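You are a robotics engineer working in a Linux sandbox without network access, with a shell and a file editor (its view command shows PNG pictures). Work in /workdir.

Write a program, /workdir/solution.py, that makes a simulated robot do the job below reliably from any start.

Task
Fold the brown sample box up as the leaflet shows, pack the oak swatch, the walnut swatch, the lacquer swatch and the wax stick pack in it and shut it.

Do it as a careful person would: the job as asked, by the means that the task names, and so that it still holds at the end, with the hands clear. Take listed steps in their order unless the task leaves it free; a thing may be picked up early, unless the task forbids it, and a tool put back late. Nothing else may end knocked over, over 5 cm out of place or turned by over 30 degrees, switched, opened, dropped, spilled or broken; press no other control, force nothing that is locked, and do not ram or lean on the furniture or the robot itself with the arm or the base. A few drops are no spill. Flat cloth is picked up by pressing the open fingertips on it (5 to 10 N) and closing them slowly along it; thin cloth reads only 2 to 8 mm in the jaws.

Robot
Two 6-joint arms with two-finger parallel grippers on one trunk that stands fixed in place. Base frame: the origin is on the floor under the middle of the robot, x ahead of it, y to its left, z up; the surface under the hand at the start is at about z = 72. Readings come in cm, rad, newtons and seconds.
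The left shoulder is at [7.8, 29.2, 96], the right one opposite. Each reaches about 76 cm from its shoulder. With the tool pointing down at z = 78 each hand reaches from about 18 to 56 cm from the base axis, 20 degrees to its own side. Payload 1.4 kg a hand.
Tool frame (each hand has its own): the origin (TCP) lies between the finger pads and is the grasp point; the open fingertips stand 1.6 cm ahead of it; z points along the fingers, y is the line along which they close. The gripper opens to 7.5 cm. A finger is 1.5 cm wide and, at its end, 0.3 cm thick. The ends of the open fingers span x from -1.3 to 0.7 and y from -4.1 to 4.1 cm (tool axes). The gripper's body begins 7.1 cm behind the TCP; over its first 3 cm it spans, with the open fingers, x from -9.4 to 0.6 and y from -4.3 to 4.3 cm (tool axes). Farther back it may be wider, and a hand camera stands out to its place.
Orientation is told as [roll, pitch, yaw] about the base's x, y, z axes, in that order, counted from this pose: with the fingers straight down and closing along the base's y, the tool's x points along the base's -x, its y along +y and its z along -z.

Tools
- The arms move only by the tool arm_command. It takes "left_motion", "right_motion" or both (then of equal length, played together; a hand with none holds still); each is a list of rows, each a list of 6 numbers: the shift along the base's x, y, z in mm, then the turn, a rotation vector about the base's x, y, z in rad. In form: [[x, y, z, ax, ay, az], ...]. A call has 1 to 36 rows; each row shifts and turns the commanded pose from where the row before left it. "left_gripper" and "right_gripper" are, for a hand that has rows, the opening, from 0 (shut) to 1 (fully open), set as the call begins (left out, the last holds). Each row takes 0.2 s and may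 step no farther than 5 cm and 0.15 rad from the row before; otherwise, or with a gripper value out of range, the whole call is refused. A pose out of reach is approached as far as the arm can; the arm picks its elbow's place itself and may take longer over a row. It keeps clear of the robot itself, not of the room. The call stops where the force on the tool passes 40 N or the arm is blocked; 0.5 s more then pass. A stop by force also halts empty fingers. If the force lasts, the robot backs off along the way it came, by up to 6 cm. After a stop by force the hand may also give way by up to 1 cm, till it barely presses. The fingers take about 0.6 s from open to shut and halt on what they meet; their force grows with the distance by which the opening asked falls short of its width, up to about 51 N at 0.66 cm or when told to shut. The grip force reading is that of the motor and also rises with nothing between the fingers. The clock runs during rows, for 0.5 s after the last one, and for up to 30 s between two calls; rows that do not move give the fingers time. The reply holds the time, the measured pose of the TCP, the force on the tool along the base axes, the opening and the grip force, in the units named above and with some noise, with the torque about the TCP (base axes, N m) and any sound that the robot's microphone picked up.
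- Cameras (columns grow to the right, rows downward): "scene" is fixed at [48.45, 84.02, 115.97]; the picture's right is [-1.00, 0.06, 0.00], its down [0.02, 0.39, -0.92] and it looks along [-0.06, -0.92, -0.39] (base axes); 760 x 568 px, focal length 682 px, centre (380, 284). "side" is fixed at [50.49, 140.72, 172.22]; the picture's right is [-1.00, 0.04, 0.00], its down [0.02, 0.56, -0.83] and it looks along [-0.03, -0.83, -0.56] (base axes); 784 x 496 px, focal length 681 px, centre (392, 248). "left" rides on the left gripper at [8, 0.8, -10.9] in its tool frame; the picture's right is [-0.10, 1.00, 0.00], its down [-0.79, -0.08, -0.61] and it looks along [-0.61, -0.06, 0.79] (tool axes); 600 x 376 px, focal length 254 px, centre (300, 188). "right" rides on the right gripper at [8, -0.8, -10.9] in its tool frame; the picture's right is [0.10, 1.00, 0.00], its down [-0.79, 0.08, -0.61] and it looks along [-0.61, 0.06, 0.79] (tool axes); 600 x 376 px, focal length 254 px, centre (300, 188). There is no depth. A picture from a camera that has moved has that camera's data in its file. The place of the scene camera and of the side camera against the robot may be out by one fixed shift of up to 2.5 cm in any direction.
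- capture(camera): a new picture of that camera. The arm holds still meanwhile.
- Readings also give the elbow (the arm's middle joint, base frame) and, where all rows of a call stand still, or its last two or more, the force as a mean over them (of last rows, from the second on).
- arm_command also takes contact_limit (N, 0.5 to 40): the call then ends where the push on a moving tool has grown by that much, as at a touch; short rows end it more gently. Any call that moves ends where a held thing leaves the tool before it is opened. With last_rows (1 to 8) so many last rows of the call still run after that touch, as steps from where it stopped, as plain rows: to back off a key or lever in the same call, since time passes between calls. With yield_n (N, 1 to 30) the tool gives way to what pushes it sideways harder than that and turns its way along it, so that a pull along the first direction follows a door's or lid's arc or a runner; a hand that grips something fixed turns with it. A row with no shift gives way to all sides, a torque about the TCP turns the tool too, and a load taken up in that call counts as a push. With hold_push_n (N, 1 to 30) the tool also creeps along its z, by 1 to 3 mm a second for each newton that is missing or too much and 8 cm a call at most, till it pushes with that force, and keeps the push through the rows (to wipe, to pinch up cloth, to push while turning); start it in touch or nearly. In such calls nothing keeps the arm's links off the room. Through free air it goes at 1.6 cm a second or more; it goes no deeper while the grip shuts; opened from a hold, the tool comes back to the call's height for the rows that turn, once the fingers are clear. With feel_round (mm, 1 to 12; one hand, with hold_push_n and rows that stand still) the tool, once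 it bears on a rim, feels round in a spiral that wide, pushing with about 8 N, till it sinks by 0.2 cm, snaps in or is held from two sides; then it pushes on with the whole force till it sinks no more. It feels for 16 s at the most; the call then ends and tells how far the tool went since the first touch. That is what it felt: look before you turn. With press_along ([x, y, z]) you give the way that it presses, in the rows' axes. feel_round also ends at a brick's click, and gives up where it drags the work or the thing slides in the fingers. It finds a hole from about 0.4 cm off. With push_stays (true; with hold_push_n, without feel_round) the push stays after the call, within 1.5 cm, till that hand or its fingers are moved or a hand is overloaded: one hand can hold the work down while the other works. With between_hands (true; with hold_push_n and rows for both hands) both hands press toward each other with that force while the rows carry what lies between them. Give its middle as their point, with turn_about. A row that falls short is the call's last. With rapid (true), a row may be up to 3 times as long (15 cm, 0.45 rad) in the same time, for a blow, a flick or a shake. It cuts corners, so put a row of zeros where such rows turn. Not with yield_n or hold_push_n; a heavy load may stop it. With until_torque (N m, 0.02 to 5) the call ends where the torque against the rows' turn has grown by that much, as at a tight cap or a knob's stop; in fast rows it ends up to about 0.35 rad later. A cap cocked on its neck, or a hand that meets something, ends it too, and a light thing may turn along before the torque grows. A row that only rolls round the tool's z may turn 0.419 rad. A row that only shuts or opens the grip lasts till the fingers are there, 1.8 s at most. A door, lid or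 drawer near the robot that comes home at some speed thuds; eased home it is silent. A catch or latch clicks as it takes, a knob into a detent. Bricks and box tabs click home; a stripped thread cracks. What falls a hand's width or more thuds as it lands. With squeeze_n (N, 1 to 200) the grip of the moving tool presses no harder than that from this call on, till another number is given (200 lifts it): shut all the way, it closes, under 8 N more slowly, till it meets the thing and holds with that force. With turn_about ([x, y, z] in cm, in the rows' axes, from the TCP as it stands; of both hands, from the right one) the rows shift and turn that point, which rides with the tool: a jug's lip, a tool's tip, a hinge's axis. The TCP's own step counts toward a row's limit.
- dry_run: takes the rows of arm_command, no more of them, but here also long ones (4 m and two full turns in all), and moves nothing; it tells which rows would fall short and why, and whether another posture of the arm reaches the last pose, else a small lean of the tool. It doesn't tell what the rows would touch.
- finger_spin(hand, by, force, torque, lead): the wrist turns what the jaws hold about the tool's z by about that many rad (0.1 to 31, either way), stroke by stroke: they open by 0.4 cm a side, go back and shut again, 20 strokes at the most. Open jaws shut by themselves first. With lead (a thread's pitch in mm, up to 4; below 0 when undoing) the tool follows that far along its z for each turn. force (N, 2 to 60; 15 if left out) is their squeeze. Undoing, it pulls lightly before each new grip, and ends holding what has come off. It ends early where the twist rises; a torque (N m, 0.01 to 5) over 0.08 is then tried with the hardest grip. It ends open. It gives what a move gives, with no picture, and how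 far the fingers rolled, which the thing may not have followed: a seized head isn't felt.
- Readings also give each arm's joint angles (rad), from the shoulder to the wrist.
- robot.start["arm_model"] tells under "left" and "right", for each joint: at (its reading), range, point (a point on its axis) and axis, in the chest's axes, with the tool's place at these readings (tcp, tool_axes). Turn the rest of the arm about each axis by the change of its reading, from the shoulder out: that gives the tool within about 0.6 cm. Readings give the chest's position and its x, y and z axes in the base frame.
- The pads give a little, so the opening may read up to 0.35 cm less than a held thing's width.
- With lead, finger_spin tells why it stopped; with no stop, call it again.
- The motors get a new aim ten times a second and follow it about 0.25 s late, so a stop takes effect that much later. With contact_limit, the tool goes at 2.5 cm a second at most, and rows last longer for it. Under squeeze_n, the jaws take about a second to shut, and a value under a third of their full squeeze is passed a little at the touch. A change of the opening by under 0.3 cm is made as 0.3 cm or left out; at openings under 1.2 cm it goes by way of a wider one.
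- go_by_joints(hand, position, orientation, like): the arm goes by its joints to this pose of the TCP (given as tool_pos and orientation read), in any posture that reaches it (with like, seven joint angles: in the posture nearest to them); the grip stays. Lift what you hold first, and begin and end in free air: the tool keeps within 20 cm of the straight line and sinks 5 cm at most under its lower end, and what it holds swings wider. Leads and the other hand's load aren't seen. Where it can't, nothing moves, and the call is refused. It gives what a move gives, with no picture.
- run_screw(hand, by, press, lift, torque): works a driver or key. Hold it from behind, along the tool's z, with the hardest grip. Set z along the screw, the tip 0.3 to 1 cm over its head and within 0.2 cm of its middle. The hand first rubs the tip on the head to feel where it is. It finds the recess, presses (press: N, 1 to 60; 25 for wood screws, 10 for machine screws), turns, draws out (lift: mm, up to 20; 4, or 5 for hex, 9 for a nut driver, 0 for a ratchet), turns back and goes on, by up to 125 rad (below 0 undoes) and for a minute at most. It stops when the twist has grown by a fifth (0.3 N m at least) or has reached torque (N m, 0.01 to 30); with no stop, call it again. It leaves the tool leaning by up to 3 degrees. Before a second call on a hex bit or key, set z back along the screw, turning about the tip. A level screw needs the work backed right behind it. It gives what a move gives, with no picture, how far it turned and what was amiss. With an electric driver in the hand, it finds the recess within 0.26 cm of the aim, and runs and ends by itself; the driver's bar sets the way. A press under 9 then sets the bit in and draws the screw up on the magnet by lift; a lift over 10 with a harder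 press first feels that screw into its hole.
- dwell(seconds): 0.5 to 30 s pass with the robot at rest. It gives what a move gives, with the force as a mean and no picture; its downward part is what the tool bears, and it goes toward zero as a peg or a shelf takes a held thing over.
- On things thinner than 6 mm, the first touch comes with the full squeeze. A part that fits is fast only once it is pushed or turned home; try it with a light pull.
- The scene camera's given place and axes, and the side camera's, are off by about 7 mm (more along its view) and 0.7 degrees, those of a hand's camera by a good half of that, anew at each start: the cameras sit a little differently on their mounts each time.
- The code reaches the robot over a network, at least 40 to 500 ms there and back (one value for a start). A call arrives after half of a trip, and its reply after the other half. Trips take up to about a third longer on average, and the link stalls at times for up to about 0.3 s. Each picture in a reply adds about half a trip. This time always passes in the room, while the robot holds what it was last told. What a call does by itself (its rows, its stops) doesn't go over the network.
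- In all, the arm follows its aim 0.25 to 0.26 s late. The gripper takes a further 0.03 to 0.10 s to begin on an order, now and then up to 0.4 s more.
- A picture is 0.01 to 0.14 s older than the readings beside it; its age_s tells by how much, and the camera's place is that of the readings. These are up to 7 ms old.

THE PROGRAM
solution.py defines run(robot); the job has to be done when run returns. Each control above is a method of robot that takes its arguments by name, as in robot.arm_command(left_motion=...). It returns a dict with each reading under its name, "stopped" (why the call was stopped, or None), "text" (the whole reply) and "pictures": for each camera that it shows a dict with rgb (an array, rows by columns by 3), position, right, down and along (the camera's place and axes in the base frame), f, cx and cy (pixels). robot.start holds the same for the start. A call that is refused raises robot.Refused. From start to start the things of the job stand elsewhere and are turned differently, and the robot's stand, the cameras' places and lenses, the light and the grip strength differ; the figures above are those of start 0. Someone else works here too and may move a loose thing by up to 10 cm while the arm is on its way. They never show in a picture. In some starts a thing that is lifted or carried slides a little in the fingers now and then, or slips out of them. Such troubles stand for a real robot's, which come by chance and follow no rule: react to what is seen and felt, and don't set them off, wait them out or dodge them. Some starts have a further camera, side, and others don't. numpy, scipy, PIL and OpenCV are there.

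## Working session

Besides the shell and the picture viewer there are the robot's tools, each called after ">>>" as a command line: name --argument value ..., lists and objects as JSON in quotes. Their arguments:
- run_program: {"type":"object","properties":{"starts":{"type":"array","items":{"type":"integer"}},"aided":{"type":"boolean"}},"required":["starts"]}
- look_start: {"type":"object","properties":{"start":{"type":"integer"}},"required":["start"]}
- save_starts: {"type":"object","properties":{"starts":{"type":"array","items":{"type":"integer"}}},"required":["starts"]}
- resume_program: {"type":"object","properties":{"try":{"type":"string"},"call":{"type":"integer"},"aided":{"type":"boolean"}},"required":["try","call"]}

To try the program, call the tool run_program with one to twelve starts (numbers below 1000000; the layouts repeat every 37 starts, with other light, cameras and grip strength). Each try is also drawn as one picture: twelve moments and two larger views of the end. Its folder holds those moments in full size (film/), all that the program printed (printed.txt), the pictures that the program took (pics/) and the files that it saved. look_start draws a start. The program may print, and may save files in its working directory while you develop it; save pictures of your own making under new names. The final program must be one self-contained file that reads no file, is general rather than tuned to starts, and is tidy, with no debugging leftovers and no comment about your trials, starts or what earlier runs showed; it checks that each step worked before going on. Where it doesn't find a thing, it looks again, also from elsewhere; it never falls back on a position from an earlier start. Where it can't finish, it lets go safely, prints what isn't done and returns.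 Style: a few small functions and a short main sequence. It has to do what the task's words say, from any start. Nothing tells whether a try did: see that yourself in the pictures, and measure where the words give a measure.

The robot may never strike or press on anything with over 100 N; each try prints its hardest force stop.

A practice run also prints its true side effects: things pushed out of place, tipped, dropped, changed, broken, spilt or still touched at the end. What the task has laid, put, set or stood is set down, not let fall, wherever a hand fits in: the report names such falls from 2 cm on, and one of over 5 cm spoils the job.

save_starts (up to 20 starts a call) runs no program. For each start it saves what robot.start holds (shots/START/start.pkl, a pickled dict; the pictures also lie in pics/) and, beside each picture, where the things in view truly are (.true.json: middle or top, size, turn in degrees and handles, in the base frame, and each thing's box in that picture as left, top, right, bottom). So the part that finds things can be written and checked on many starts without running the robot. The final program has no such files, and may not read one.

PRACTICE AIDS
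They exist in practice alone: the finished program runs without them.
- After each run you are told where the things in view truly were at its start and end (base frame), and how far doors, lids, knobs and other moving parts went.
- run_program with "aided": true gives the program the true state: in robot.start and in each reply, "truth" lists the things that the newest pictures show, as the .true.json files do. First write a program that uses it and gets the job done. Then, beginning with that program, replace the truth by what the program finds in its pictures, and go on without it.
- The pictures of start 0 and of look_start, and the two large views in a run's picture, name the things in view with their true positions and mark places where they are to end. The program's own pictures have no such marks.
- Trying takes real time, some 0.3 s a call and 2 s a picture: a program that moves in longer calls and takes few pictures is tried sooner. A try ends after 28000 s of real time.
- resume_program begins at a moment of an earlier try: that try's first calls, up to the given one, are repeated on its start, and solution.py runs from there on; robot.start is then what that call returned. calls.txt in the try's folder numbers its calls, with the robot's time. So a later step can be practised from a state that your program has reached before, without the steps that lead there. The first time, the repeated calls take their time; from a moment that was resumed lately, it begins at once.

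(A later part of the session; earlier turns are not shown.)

```bash
cd /workdir && ls && wc -l src/*
```

```text
__pycache__
cp.pkl
dev
pics
runs
shots
solution.py
src
start0
   92 src/a_base.py
  148 src/b_model.py
  175 src/c_view.py
  205 src/c_wfind.py
  115 src/d_kin.py
  280 src/e_cell.py
   74 src/e_survey.py
  493 src/f_fold.py
  120 src/g_lid.py
  169 src/h_items.py
 1871 total
```

```bash
cd /workdir && cat src/a_base.py src/b_model.py src/d_kin.py
```

```text
import re
from contextlib import contextmanager, suppress
from copy import copy
from functools import cached_property, lru_cache, partial
from itertools import product

import cv2
import numpy as np
from scipy.ndimage import distance_transform_edt, gaussian_filter1d, map_coordinates
from scipy.optimize import minimize
from scipy.spatial.distance import cdist
from scipy.spatial.transform import Rotation

HANDS = ("left", "right")
DOWN = np.diag([-1.0, 1.0, -1.0])
X, Y, Z = np.eye(3)
TIP = 1.6
CARD = 0.3
TABLE = 72.0


def vec(*values):
    return np.array(values, float)


def unit(v):
    return v / np.maximum(np.linalg.norm(v, axis=-1, keepdims=True), 1e-9)


def rot(v):
    angle = float(np.sqrt(v[0] ** 2 + v[1] ** 2 + v[2] ** 2))
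    if angle < 1e-12:
        return np.eye(3)
    k = np.array([[0, -v[2], v[1]], [v[2], 0, -v[0]], [-v[1], v[0], 0]]) / angle
    return np.eye(3) + np.sin(angle) * k + (1 - np.cos(angle)) * k @ k


def rotvec(matrix):
    return Rotation.from_matrix(matrix).as_rotvec()


def turn_z(degrees):
    return rot([0, 0, np.radians(degrees)])


def heading(degrees):
    return vec(np.cos(np.radians(degrees)), np.sin(np.radians(degrees)), 0)


def bearing(v):
    return np.degrees(np.arctan2(v[1], v[0]))


def wrap(degrees, period=360):
    return (degrees + period / 2) % period - period / 2


def ramp(values, none, full):
    return np.clip((values - none) / (full - none), 0, 1)


def tool_axes(back, camera):
    """The tool's axes when its body lies toward `back` of the fingertips and its camera toward `camera`."""
    z = -unit(back)
    x = unit(camera - (camera @ z) * z)
    return np.array([x, np.cross(z, x), z]).T


def leaning(toward, degrees):
    return np.cos(np.radians(degrees)) * Z + np.sin(np.radians(degrees)) * toward


class Failed(Exception):
    """A step did not work."""


class Slipped(Failed):
    """What the fingers held has left them."""


class FellShort(Failed):
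    """An arm did not reach a pose on its way."""


class Lost(Failed):
    """A thing is not seen where it should be."""


class Moved(Failed):
    """An item was found in a new place."""


# ---- The box: panels in the flat blank's frame (cm; x to its right, y to the lid) ----

def mirrored(half):
    return half + [(-x, y) for x, y in half[::-1]]


def make_panels():
    """name: (parent, point on the hinge, outward direction, outline)."""
    panels = {
        "floor": (None, (0, 0), (0, 1), mirrored([(8.65, -7.66), (8.65, 7.66)])),
        "front": ("floor", (0, -7.66), (0, -1), mirrored([(8.75, -12.36), (8.75, -7.66)])),
        "top": ("front", (0, -12.36), (0, -1), mirrored([(8.35, -13.04), (8.35, -12.36)])),
        "inner": ("top", (0, -13.04), (0, -1), mirrored([
            (3.0, -17.55), (3.15, -17.85), (6.3, -17.85), (6.45, -17.55), (8.02, -17.55), (8.35, -13.04)])),
        "back": ("floor", (0, 7.66), (0, 1), mirrored([(8.5, 7.66), (8.5, 12.38)])),
        "lid": ("back", (0, 12.38), (0, 1), mirrored([(8.15, 12.38), (8.15, 26.65)])),
        "tuck": ("lid", (0, 26.65), (0, 1), mirrored([(7.75, 26.65), (6.55, 30.6)]))}
    for tag, s in (("R", 1), ("L", -1)):
        for name, parent, point, out, outline in (
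                ("side", "floor", (8.65, 0), (1, 0), [(8.65, -7.33), (13.35, -7.33), (13.35, 7.33), (8.65, 7.33)]),
                ("fear", "side" + tag, (11, -7.33), (0, -1),
                 [(8.95, -13.3), (12.05, -13.3), (13.17, -11.4), (13.17, -7.33), (8.95, -7.33)]),
                ("bear", "side" + tag, (11, 7.33), (0, 1),
                 [(8.95, 7.33), (13.17, 7.33), (13.17, 10.85), (12.05, 12.75), (8.95, 12.75)]),
                ("wing", "lid", (8.15, 19.5), (1, 0),
                 [(8.15, 13.0), (9.15, 13.3), (10.1, 14.05), (11.1, 15.35), (12.08, 17.05), (12.08, 24.5), (8.15, 25.95)])):
            panels[name + tag] = (parent, (s * point[0], point[1]), (s * out[0], out[1]),
                                  [(s * x, y) for x, y in outline][::s])
    return {name: (parent, vec(*point, CARD / 2), vec(*out, 0), np.array(outline, float))
            for name, (parent, point, out, outline) in panels.items()}


PANELS = make_panels()
NAMES = list(PANELS)
HINGES = [name for name in NAMES[1:] if name != "top"]
SLOTS = [np.array([(s * 2.9, -7.28), (s * 2.9, -6.76), (s * 6.6, -6.76), (s * 6.6, -7.28)][::s]) for s in (1, -1)]


def panel_frames(angles):
    """Each panel's turn and shift in the box frame, for hinge angles in degrees.

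    The inner wall's angle is shared between the two creases of the wall's top.
    """
    frames = {"floor": (np.eye(3), np.zeros(3))}
    angles = {**angles, "top": angles["inner"] / 2, "inner": angles["inner"] / 2}
    for name in NAMES[1:]:
        parent, point, out, _ = PANELS[name]
        turn, shift = frames[parent]
        fold = rot(vec(out[1], -out[0], 0) * np.radians(angles[name]))
        frames[name] = (turn @ fold, shift + turn @ (point - fold @ point))
    return frames


def inside(outline, points):
    x, y = points[..., 0, None], points[..., 1, None]
    a, b = outline, np.roll(outline, -1, 0)
    rise = np.where(a[:, 1] == b[:, 1], 1e-9, b[:, 1] - a[:, 1])
    crossed = ((a[:, 1] > y) != (b[:, 1] > y)) & (x < a[:, 0] + (y - a[:, 1]) * (b[:, 0] - a[:, 0]) / rise)
    return crossed.sum(-1) % 2 == 1


def make_rim():
    """Points along all panel edges: panel, place, outward normal, and whether the edge is a cut."""
    rim = []
    loops = [(i, PANELS[name][3]) for i, name in enumerate(NAMES)] + [(0, slot) for slot in SLOTS]
    for index, outline in loops:
        for a, b in zip(outline, np.roll(outline, -1, 0)):
            length = np.linalg.norm(b - a)
            if length < 0.9:
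                continue
            normal = vec(b[1] - a[1], a[0] - b[0]) / length
            for t in np.linspace(0.35 / length, 1 - 0.35 / length, int(length * 2)):
                point = a + t * (b - a)
                joined = any(inside(p[3], point + 0.05 * normal) for i, p in enumerate(PANELS.values()) if i != index)
                rim.append((index, *point, CARD / 2, *normal, 0, not joined))
    rim = np.array(rim)
    return rim[:, 0].astype(int), rim[:, 1:4], rim[:, 4:7], rim[:, 7] > 0


RIM_PANEL, RIM_POINT, RIM_NORMAL, RIM_CUT = make_rim()


def make_grid():
    """Points all over each panel."""
    grid = np.mgrid[-13.3:13.4:0.7, -17.8:30.6:0.7, CARD / 2:CARD].reshape(3, -1).T
    return {name: np.r_[grid[inside(PANELS[name][3], grid)], RIM_POINT[RIM_PANEL == i]] for i, name in enumerate(NAMES)}


GRID = make_grid()


def card_points(angles, without=()):
    frames = panel_frames(angles)
    return np.concatenate([GRID[name] @ frames[name][0].T + frames[name][1] for name in NAMES if name not in without])


def card_depths(frames, eye, points):
    """For each panel, where the rays from the eye through the points meet it (1 is at the point)."""
    depths = np.full((len(NAMES), len(points)), np.inf)
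    for i, name in enumerate(NAMES):
        turn, shift = frames[name]
        start, ray = (eye - shift) @ turn, (points - eye) @ turn
        face = CARD if start[2] > CARD / 2 else 0.0
        t = (face - start[2]) / np.where(ray[:, 2] == 0, 1e-9, ray[:, 2])
        spot = start + t[:, None] * ray
        hit = (t > 0) & inside(PANELS[name][3], spot)
        if i == 0:
            hit &= ~(inside(SLOTS[0], spot) | inside(SLOTS[1], spot))
        depths[i, hit] = t[hit]
    return depths


def visible_edges(angles, eye):
    """Places where, seen from the eye, the card borders on the background or shows its flutes before other card.

    Returns the panels, the points, the edges' directions, directions that lead off the card, and which are flutes.
    """
    frames = panel_frames(angles)
    turns = np.array([frames[name][0] for name in NAMES])[RIM_PANEL]
    shifts = np.array([frames[name][1] for name in NAMES])[RIM_PANEL]
    middle = np.einsum("nij,nj->ni", turns, RIM_POINT) + shifts
    out, up = np.einsum("nij,nj->ni", turns, RIM_NORMAL), turns[:, :, 2]
    along, view, reach = np.cross(up, out), unit(eye - middle), np.linalg.norm(eye - middle, axis=1)
    across = unit(np.cross(along, view))
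    across *= np.sign((across * out).sum(1))[:, None]
    cut = RIM_CUT * CARD * (view * out).sum(1) / reach
    outer = middle + CARD / 2 * np.where(RIM_CUT[:, None], up * (np.sign((up * across).sum(1)) * np.where(cut > 0.004, 0.4, 1))[:, None], across)
    own = RIM_PANEL[None] == np.arange(len(NAMES))[:, None]
    shown = np.where(own, np.inf, card_depths(frames, eye, middle - across * 0.1)).min(0) > 1 - 0.25 / reach
    behind = np.where(own & (RIM_PANEL > 0), np.inf, card_depths(frames, eye, outer + across * 0.2)).min(0)
    rim = shown & np.isinf(behind) & ((cut > 0.004) | (np.abs((view * up).sum(1)) > 0.1))
    flutes = shown & (np.abs(RIM_NORMAL[:, 0]) > 0.5) & (behind > 1) & (cut > np.where(np.isinf(behind), 0.009, 0.004))
    both = np.r_[np.flatnonzero(rim), np.flatnonzero(flutes)]
    return RIM_PANEL[both], np.r_[outer[rim], middle[flutes]], along[both], across[both], np.arange(len(both)) >= rim.sum()


def carried_by(hinge):
    """Which panels turn with a hinge."""
    moved = {hinge}
    for name in NAMES:
        if PANELS[name][0] in moved:
            moved.add(name)
    return np.array([name in moved for name in NAMES])


CARRIED = {hinge: carried_by(hinge) for hinge in HINGES}


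# ---- The arms' shape and kinematics; tips and axes may be single poses or arrays of them ----

JOINTS = [0, 1, 3, 4, 5, 6]
STIFFNESS = vec(80, 80, 80, 10, 10, 10)
FINGER = np.array([(0, 0.6, 0.25), (1.6, 1.3, 0.5), (3, 2.5, 0.8), (4.7, 4, 1.5), (6.5, 7.3, 2.4), (8, 9.4, 2.55),
                   (10.5, 9.4, 2.55)])


@lru_cache(200)
def hand_points(width):
    """Points on the outside of the hand, in the tool's axes from the middle between the fingertips."""
    points = [(x, side * (width / 2 + thickness), -behind) for behind, flare, thickness in FINGER
              for x in np.linspace(-flare, 0.6, 2 + int(behind / 2)) for side in (1, -1)]
    points += [(x, y, z) for x in (-9.4, -4.4, 0.6) for y in (-4.3, 0, 4.3) for z in (-8.7, -11.7)]
    points += [2.8 * heading(turn) + vec(-4.45, 0, z) for turn in range(0, 360, 60) for z in (-14, -18, -22)]
    points += [(x, y, z) for x in (4, 7.8, 10.3) for y in (-1.8, 1.8) for z in (-12.3, -15)]
    return np.array(points)


def hand_meets(pose, width, points, margin=0.3):
    """Whether the hand, short of its very tips, meets the table or any of the points."""
    own = hand_points(width)
    if (own[own[:, 2] < -2] @ pose[1][2]).min() + pose[0][2] < margin:
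        return True
    x, y, z = ((points - pose[0]) @ pose[1]).T
    y, behind = np.abs(y), -z
    flare, thickness = (np.interp(behind, FINGER[:, 0], FINGER[:, i]) + margin for i in (1, 2))
    finger = (np.abs(behind - 5.5) < 5.5) & (x > -flare) & (x < 0.6 + margin) & (y > width / 2 - margin) & (y < width / 2 + thickness)
    palm = (np.abs(behind - 10.2) < 1.5 + margin) & (np.abs(x + 4.4) < 5 + margin) & (y < 4.3 + margin)
    wrist = (np.abs(behind - 20) < 9) & (np.hypot(x + 4.45, y) < 3 + margin)
    camera = (np.abs(behind - 13.6) < 1.4 + margin) & (np.abs(x - 5) < 5.3 + margin) & (y < 1.8 + margin)
    return (finger | palm | wrist | camera).any()


def gap(balls, others):
    """The least distance between two sets of balls (rows of x, y, z, radius)."""
    return (cdist(balls[:, :3], others[:, :3]) - balls[:, 3:] - others[:, 3]).min()


def trunk_gap(tip, axes, width):
    """How far the hand stays from the place, round the trunk's crossbar, that the arms refuse to enter."""
    x, z = (axes[..., i, :] @ hand_points(width).T + tip[..., i, None] for i in (0, 2))
    return np.maximum(x - 16.3, np.abs(z - 84) - 5.1).min(-1)


class Kinematics:
    least_bend = 0.55

    def __init__(self, start, hand):
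        model, chest = start["arm_model"][hand], vec(*start["chest position"])
        self.zero = np.array(model["at"])[JOINTS]
        self.limits = np.array(model["range"])[JOINTS]
        self.points = np.array(model["point"])[JOINTS] + chest
        self.axes = unit(np.array(model["axis"])[JOINTS])
        self.tool = np.array(model["tool_axes"]).T
        self.tip = vec(*model["tcp"]) + chest + TIP * self.tool[:, 2]
        tip, axes, _, points = self.forward(np.zeros(6))
        wrist = vec(points[5, 0], *points[4, 1:])
        self.wrist = (wrist - tip) @ axes
        self.links = np.diff([*points[:4], wrist], axis=0)[:, ::2]
        self.mirror = vec(1, np.sign(self.axes[0, 2]), 1)

    def forward(self, joints):
        """The fingertip's place, the tool's axes, the Jacobian there, and points on the joints."""
        turn, shift, points, axes = np.eye(3), np.zeros(3), [], []
        for point, axis, change in zip(self.points, self.axes, joints - self.zero):
            points.append(turn @ point + shift)
            axes.append(turn @ axis)
            own = rot(axis * change)
            turn, shift = turn @ own, shift + turn @ (point - own @ point)
        tip, points, axes = turn @ self.tip + shift, np.array(points), np.array(axes)
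        return tip, turn @ self.tool, np.r_[np.cross(axes, tip - points).T, axes.T], points

    def inverse(self, tip, axes):
        shoulder, upper, fore, last = self.links
        wrist = (tip + axes @ self.wrist - self.points[0]) * self.mirror
        swing = np.arctan2(wrist[..., 1], wrist[..., 0])
        cos, sin = np.cos(swing), np.sin(swing)
        (x0, x1, x2), (z0, z1, z2) = ((cos * v[..., 0] + sin * v[..., 1], cos * v[..., 1] - sin * v[..., 0], v[..., 2])
                                      for v in (axes[..., 0] * self.mirror, axes[..., 2] * self.mirror))
        pitch, bend = np.arctan2(-z0, -z2) + np.pi, np.arccos(np.clip(z1, -1, 1))
        ahead, up = np.sin(pitch), np.cos(pitch)
        roll = np.arctan2(x1 * np.sin(bend) - z1 * (x0 * ahead + x2 * up), x0 * up - x2 * ahead)
        out = np.hypot(wrist[..., 0], wrist[..., 1]) - shoulder[0] - last[1] * ahead
        high = wrist[..., 2] - shoulder[1] - last[1] * up
        a, b = upper[1], np.hypot(*fore)
        knee = np.arccos(np.clip((out ** 2 + high ** 2 - a ** 2 - b ** 2) / (2 * a * b), -1, 1))
        lift = np.arctan2(out, high) - np.arctan2(b * np.sin(knee), a + b * np.cos(knee))
        elbow = knee - np.arctan2(*fore)
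        return np.stack([swing, lift, elbow, pitch - lift - elbow, bend, roll], -1)

    def spare(self, tip, axes, width):
        """How far (rad) a pose lies within the joints' ranges; below 0 if it is out of reach."""
        joints, (low, high) = self.inverse(tip, axes), self.limits.T
        return np.min([np.minimum(joints - low, high - joints).min(-1), (joints[..., 2] - self.least_bend) / 4,
                       trunk_gap(tip, axes, width) / 15], 0)

    def shape(self, tip, axes, width):
        """Balls that cover the hand, the wrist and the forearm."""
        _, _, jacobian, points = self.forward(self.inverse(tip, axes))
        hand = hand_points(width) @ axes.T + tip
        links = [*np.linspace(points[2], points[3], 7), points[4], points[4] - 2.5 * jacobian[3:, 4]]
        return np.r_[np.c_[hand, np.zeros(len(hand))], np.c_[links, np.full(len(links), 3.7)]]

    def pushing(self, tip, axes, force, lever=(0, 0, 0)):
        """The pose to command so that the soft joints push with this force (N), or as much of it as they bear."""
        joints = self.inverse(tip, axes)
        at, turned, jacobian, _ = self.forward(joints)
        torque = (jacobian[:3].T @ force + jacobian[3:].T @ np.cross(lever, force)) / 100
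        pushed, bent, _, _ = self.forward(joints + torque / STIFFNESS)
        excess = max(np.linalg.norm(pushed - at) / 11, np.linalg.norm(rotvec(bent @ turned.T)) / 0.34, 1)
        pushed, bent, _, _ = self.forward(joints + torque / STIFFNESS / excess)
        return tip + pushed - at, bent @ turned.T @ axes
```

```bash
cd /workdir && cat src/e_cell.py src/e_survey.py
```

```text
# ---- The robot; poses are (fingertip, tool axes) in the box frame, whose z is 0 on the table ----

def stacked(path):
    return np.array([pose[0] for pose in path]), np.array([pose[1] for pose in path])


class Hand:
    def __init__(self, cell, name):
        self.cell, self.name = cell, name
        self.arm = Kinematics(cell.reply, name)
        self.offset, self.twist, self.lead = np.zeros(3), np.eye(3), np.zeros(3)
        self.command = self.read()
        tip, axes = self.command
        self.mount = camera_mount([cell.reply["pictures"][name]], (tip - TIP * axes[:, 2], axes))

    def reading(self, key):
        return np.array(self.cell.reply[f"{self.name}_{key}"])

    @property
    def width(self):
        return float(self.reading("gripper_width"))

    @property
    def force(self):
        return self.reading("contact_force") @ self.cell.turn

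    def read(self):
        axes = Rotation.from_euler("xyz", self.reading("orientation")).as_matrix() @ DOWN
        return self.reading("tool_pos") + TIP * axes[:, 2], axes

    def to_box(self, pose):
        return (pose[0] + self.offset - self.cell.origin) @ self.cell.turn, self.cell.turn.T @ self.twist @ pose[1]

    def to_base(self, pose):
        return pose[0] @ self.cell.turn.T + self.cell.origin - self.offset, self.twist.T @ self.cell.turn @ pose[1]

    @property
    def pose(self):
        return self.to_box(self.read())

    @property
    def aim(self):
        tip, axes = self.to_box(self.command)
        return tip - self.lead, axes

    def finger(self, toward):
        """Where the inner edge of the fingertip on that side is."""
        tip, axes = self.pose
        return tip + axes[:, 1] * np.sign(axes[:, 1] @ toward) * self.width / 2

    def toward_shoulder(self, spot):
        return unit(((self.arm.points[0] - self.cell.origin) @ self.cell.turn - spot) * vec(1, 1, 0))

    def obstructed(self, tips, axes, width):
        """At which of these poses (base frame) the hand meets something that stands on the table."""
        points = tips[:, None] + hand_points(width) @ axes.transpose(0, 2, 1) + self.offset
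        return self.cell.table.meets(points).any(1) & (tips[:, 2] + self.offset[2] > TABLE - 0.5)

    def follows(self, path, width=7.5):
        """How many of these poses, from the first on, the arm can take with a little to spare."""
        tips, axes = self.to_base(stacked(path))
        count = int(np.cumprod(self.arm.spare(tips, axes, width + 0.6) > self.cell.margin).sum())
        return count and int(np.cumprod(~self.obstructed(tips[:count], axes[:count], width)).sum())

    def reaches(self, path, width=7.5):
        return self.follows(path, width) == len(path)

    def room(self, path, width):
        """The room that the arm takes along these poses."""
        return np.concatenate([self.arm.shape(*self.to_base(pose), width) for pose in path])

    def pushing(self, pose, force, lever=(0, 0, 0)):
        turn = self.cell.turn
        return self.to_box(self.arm.pushing(*self.to_base(pose), turn @ force, turn @ vec(*lever)))

    def rows(self, path, step, turn):
        """For each pose, the rows that lead to it."""
        rows, (tip, axes) = [], self.command
        for pose in path:
            new_tip, new_axes = self.to_base((pose[0] + self.lead, pose[1]))
            shift = new_tip - tip - TIP * (new_axes[:, 2] - axes[:, 2])
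            spin = rotvec(new_axes @ axes.T)
            count = int(max(1, np.ceil(np.linalg.norm(shift) / step), np.ceil(np.linalg.norm(spin) / turn)))
            rows.append([np.r_[10 * shift, spin] / count] * count)
            tip, axes = new_tip, new_axes
        return rows

    def follow(self, rows):
        tip, axes = self.command
        for row in rows:
            turned = rot(row[3:]) @ axes
            tip, axes = tip + row[:3] / 10 + TIP * (turned[:, 2] - axes[:, 2]), turned
        self.command = tip, axes

    def move(self, path, width=None, **options):
        self.cell.move({self: path}, {} if width is None else {self: width}, **options)

    def trim(self, within=0.15, most=1.5):
        """Bring the hand to where it is aimed, by leading the soft joints."""
        pose = self.aim
        for _ in range(4):
            miss = pose[0] - self.pose[0]
            if np.linalg.norm(miss) < within:
                break
            self.lead = np.clip(self.lead + miss, -most, most)
            self.move([pose])
        note("  trim", self.cell.robot.n, self.lead, (pose[0] - self.pose[0]), np.degrees(rotvec(pose[1] @ self.pose[1].T)).round(1))  # dev

    def feel_table(self):
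        """Correct the hand's height while a fingertip rests on the table."""
        tip, axes = self.pose
        note("  felt", (hand_points(round(self.width, 1)) @ axes[2]).min() + tip[2], self.force)  # dev
        self.offset = self.offset - np.clip((hand_points(round(self.width, 1)) @ axes[2]).min() + tip[2], -1, 1) * Z

    def arc(self, start, goal, rise):
        """Poses (base frame) that lead evenly in the joints from one pose to another, rising on the way."""
        low, high = self.arm.limits.T
        corners = [np.clip(self.arm.inverse(tip + lift * Z, axes), low + 0.06 * (lift > 0), high - 0.06 * (lift > 0))
                   for (tip, axes), lift in ((start, 0), (start, rise), (goal, rise), (goal, 0))]
        return [self.arm.forward(joints)[:2] for a, b in zip(corners, corners[1:])
                for joints in np.linspace(a, b, int(np.ceil(np.abs(b - a).max() / 0.1 - 0.01)) + 1)[1:]] + [goal]

    def hazards(self, path, width, card, other, load):
        """At how many of these poses (base frame) the arm comes too near to anything."""
        tips, axes = stacked(path)
        count = self.obstructed(tips, axes, width).sum() + (trunk_gap(tips, axes, width) < 0).sum()
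        for pose in path:
            tip, own = self.to_box(pose)
            count += hand_meets((tip + own[:, 2], own), width, card, 1.0) or tip[2] < 3
            count += gap(self.arm.shape(*pose, width), other) < 2.5
            count += load and ((np.linalg.norm((card - tip)[:, :2], axis=1) < 4.5) & (card[:, 2] > tip[2] - 1.8)).any()
        return count

    def travel(self, pose, width=None, load=False, tries=3):
        """Go through free air to a pose."""
        cell, wide = self.cell, round(max(self.width, width or 0), 1)
        if self.arm.spare(*self.to_base(pose), self.width if width is None else width) < -0.02:
            raise Failed(f"the {self.name} hand cannot reach {np.round(pose[0])}")
        other = cell.other(self)
        card, other = card_points(cell.angles), other.arm.shape(*other.read(), round(other.width, 1))
        path = min((self.arc(self.command, self.to_base(pose), rise) for rise in (0, 4, 9, 15, 22)),
                   key=lambda path: 100 * self.hazards(path, wide, card, other, load) + len(path))
        note("  hazards", self.name, self.hazards(path, wide, card, other, load)) if self.hazards(path, wide, card, other, load) else 0  # dev
        self.lead = np.zeros(3)
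        try:
            self.move([self.to_box(pose) for pose in path], width, step=2.5 if load else 4.5, turn=0.1 if load else 0.145, carrying=load)
        except FellShort:
            if tries == 1:
                raise
            self.travel(pose, width, load, tries - 1)
        tip, axes = self.read()
        if np.linalg.norm(tip - self.command[0]) > 2.5 or np.linalg.norm(rotvec(axes @ self.command[1].T)) > 0.12:
            note("resync", self.name, tip - self.command[0])  # dev
            self.command = tip, axes

    def back_off(self, distance, width=None):
        """Draw the fingers back along themselves, without any push."""
        tip, axes = self.pose
        with suppress(Failed):
            self.move([(tip, axes), (tip - distance * axes[:, 2], axes)], width)

    def park(self):
        tip = vec(27, 33 if self.name == "left" else -33, 98)
        if np.linalg.norm(self.command[0] - tip) > 3:
            self.travel(self.to_box((tip, DOWN)))

    def view(self):
        """A picture of the hand's camera, placed in the box frame."""
        view = View(self.cell.robot.capture(camera=self.name)["pictures"][self.name], self)
        tip, axes = self.pose
        view.eye, view.axes, view.reading = tip + axes @ (self.mount[0] - TIP * Z), axes @ self.mount[1], self.read()
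        return view

    def seen_pose(self, view):
        axes = view.axes @ self.mount[1].T
        return view.eye - axes @ (self.mount[0] - TIP * Z), axes

    def errors(self, view):
        """The offset and the twist of the arm's readings, from a view that was fitted to the box."""
        tip, axes = self.seen_pose(view)
        return self.cell.in_base(tip) - view.reading[0], self.cell.turn @ axes @ view.reading[1].T

    def look(self, slid=0.0, **unsure):
        """Measure where the hand is against the box, and the hinges named (each with how unsure it is, in degrees).

        slid tells how far (cm) the box may have slid.
        """
        cell, view, (tip, axes), angles = self.cell, self.view(), self.pose, dict(self.cell.angles)
        before = dict(cell.angles), view.eye, view.axes  # dev
        share = fit_close(view, angles, tip, slid, unsure)
        if share < (0.3 if cell.just_surveyed else 0.55):
            looked(self, view, before, slid, unsure, share)  # dev
            raise Lost("the box is not where it should be")
        cell.angles, cell.just_surveyed = angles, False
        (seen, seen_axes), blame = self.seen_pose(view), slid ** 2 / (slid ** 2 + 0.3 ** 2)
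        anchor = cell.origin + cell.turn @ tip
        cell.turn = cell.turn @ rot(-blame * rotvec(seen_axes @ axes.T)[2] * Z)
        cell.origin = anchor - cell.turn @ (tip + blame * (seen - tip) * vec(1, 1, 0))
        self.offset, self.twist = self.errors(view)
        drift = 0.1 * (cell.left.offset + cell.right.offset) * vec(1, 1, 0)
        cell.origin, cell.left.offset, cell.right.offset = cell.origin - drift, cell.left.offset - drift, cell.right.offset - drift
        looked(self, view, before, slid, unsure, share)  # dev


class Cell:
    def __init__(self, robot):
        self.robot, self.reply = robot, robot.start
        self.origin, self.turn = vec(40, 0, TABLE), np.eye(3)
        self.angles, self.margin, self.clicks = dict.fromkeys(HINGES, 0.0), 0.04, 0
        self.table, self.items, self.packed, self.just_surveyed = Table(), {}, {}, False
        self.left, self.right = Hand(self, "left"), Hand(self, "right")

    @property
    def yaw(self):
        return np.degrees(np.arctan2(self.turn[1, 0], self.turn[0, 0]))

    def hear(self, reply):
        self.reply = reply
        self.clicks += reply["text"].count("click")

    def wait(self, seconds):
        self.hear(self.robot.dwell(seconds=seconds))

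    def in_base(self, points):
        return points @ self.turn.T + self.origin

    def item(self, name):
        """Where an item lies on the table, in the box frame."""
        spot, yaw = self.items[name]
        return (spot - self.origin) @ self.turn, yaw - self.yaw

    def note_item(self, name, place):
        """Note where an item lies on the table (box frame), or with None that it does not."""
        self.items.pop(name, None)
        if place:
            self.items[name] = self.in_base(place[0] * vec(1, 1, 0)), place[1] + self.yaw
        self.table.lay_out([spot for spot, _ in self.items.values()])

    def other(self, hand):
        return self.left if hand is self.right else self.right

    @contextmanager
    def stretching(self, bend):
        """Let the elbows straighten up to this bend for a while."""
        self.left.arm.least_bend = self.right.arm.least_bend = bend
        try:
            yield
        finally:
            self.left.arm.least_bend = self.right.arm.least_bend = Kinematics.least_bend

    def play(self, rows, count, options):
        """Run the hands' rows. Returns None, or else the row at which they stopped and why."""
        for start in range(0, count, 36):
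            part = {hand: (own + [np.zeros(6)] * count)[start:min(start + 36, count)] for hand, own in rows.items()}
            self.hear(self.robot.arm_command(**{hand.name + "_motion": [row.tolist() for row in own]
                                                for hand, own in part.items()}, **options))
            why = self.reply["stopped"]
            for hand in (self.left, self.right):
                hand.follow(part.get(hand, ()))
                if why or hand.name + " hand out of reach" in self.reply["text"]:
                    hand.command = hand.read()
            if why or "out of reach" in self.reply["text"]:
                row = re.search(r"row (\d+)", why or "")
                return start + (int(row[1]) if row else count), why or "a pose was out of reach"

    def move(self, paths, widths, step=2.5, turn=0.12, settle=0, carrying=False, **options):
        """Move the hands through their poses; the widths are in cm. Unless carrying, card may leave the fingers."""
        options.update({hand.name + "_gripper": min(max(width / 7.5, 0), 1) for hand, width in widths.items()})
        idle = {hand: [hand.aim] for hand in (self.left, self.right) if hand not in paths}
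        for _ in range(5):
            legs = {hand: hand.rows(path, step, turn) for hand, path in paths.items()}
            rows = {hand: sum(own, []) for hand, own in legs.items()}
            stop = self.play(rows, max(map(len, rows.values())) + settle, options)
            if not stop:
                return
            if carrying or "left the tool" not in stop[1]:
                break
            paths = {**idle, **{hand: path[min(np.searchsorted(np.cumsum([*map(len, legs[hand])]), stop[0]), len(path) - 1):]
                                for hand, path in paths.items()}}
        raise (Slipped if "left the tool" in stop[1] else FellShort if re.search("out of reach|blocked", stop[1]) else Failed)(stop[1])
# ---- Looking over the whole table ----

LOOKOUTS = {"right": ((31, -30, 145), (32, -16, 200)), "left": ((31, 28, 190), (33, 12, 165))}


def overview(cell, rounds):
    """Pictures from high up, with each hand at its lookouts, and of the fixed camera; all in the box frame."""
    views = []
    for k in rounds:
        for hand in (cell.left, cell.right):
            x, y, turn = LOOKOUTS[hand.name][k]
            hand.travel(hand.to_box((vec(x, y, TABLE + 30), tool_axes(leaning(heading(turn), 8), heading(turn)))), 7.5)
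        views += [cell.left.view(), cell.right.view()]
    return views + [View(cell.robot.capture(camera="scene")["pictures"]["scene"]).enter(cell.origin, cell.turn)]


def locate_box(cell, views, reach, swing, unsure=()):
    """Find the box within this reach and turn of where it was. Returns the views that show it, fitted to it."""
    spot, yaw, views = find_box(views, cell.angles, reach, np.arange(-swing, swing, 5), unsure)
    cell.origin, cell.turn, cell.just_surveyed = cell.in_base(spot), cell.turn @ turn_z(yaw), True
    for name in unsure:
        scan_hinge(views, cell.angles, name, 35)
    for view in views:
        fit_view(view, cell.angles, np.zeros(3), vec(1, 1, 1, 1, 1, 1), {}, (4, 3))
    note("located", cell.robot.n, len(views), cell.origin[:2], cell.yaw, box_error(cell), angs(cell.angles))  # dev
    return views


def locate_items(cell, views):
    for name in ITEMS:
        if name not in cell.packed:
            cell.note_item(name, find_item(views, cell.angles, name, np.zeros(3), 65))
    note("items", *[f"{name[:3]} {fmt(spot[:2].round(1))}" for name, (spot, _) in cell.items.items()])  # dev


def survey(cell):
    """Find the box and the items, and map the table round them."""
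    views = locate_box(cell, overview(cell, (0, 1)), 45, 180)
    for view in views:
        if view.hand:
            view.hand.twist = view.hand.errors(view)[1]
    locate_items(cell, views)
    covered = [card_points(cell.angles)] + [plane(cell.item(name)[0], 3, 0.7).reshape(-1, 3) for name in cell.items]
    cell.table.measure(views, cell.origin, cell.turn, np.concatenate(covered))
    cell.note_item(None, None)


def let_go_safely(cell):
    """Open both hands and draw them back from whatever they touch."""
    for hand in (cell.left, cell.right):
        if hand.pose[0][2] < 22:
            with suppress(Failed):
                hand.move([hand.pose], min(hand.width + 2.5, 7.5), step=1.5, settle=2, squeeze_n=200)
            hand.back_off(6)


def recover(cell, *unsure):
    """After a mishap: let go, and find the box, these hinges and the items anew."""
    let_go_safely(cell)
    locate_items(cell, locate_box(cell, overview(cell, (0, 1)), 20, 50, unsure))


def persist(cell, step, *args, unsure=(), tries=4):
    """Do a step; after a mishap look anew and do it again."""
    for left in reversed(range(tries)):
        try:
            return step(cell, *args)
        except Failed as reason:
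            note("!!! FAILED", cell.robot.n, step.__name__, *map(str, args), str(reason))  # dev
            if not left:
                raise
            recover(cell, *unsure)
```

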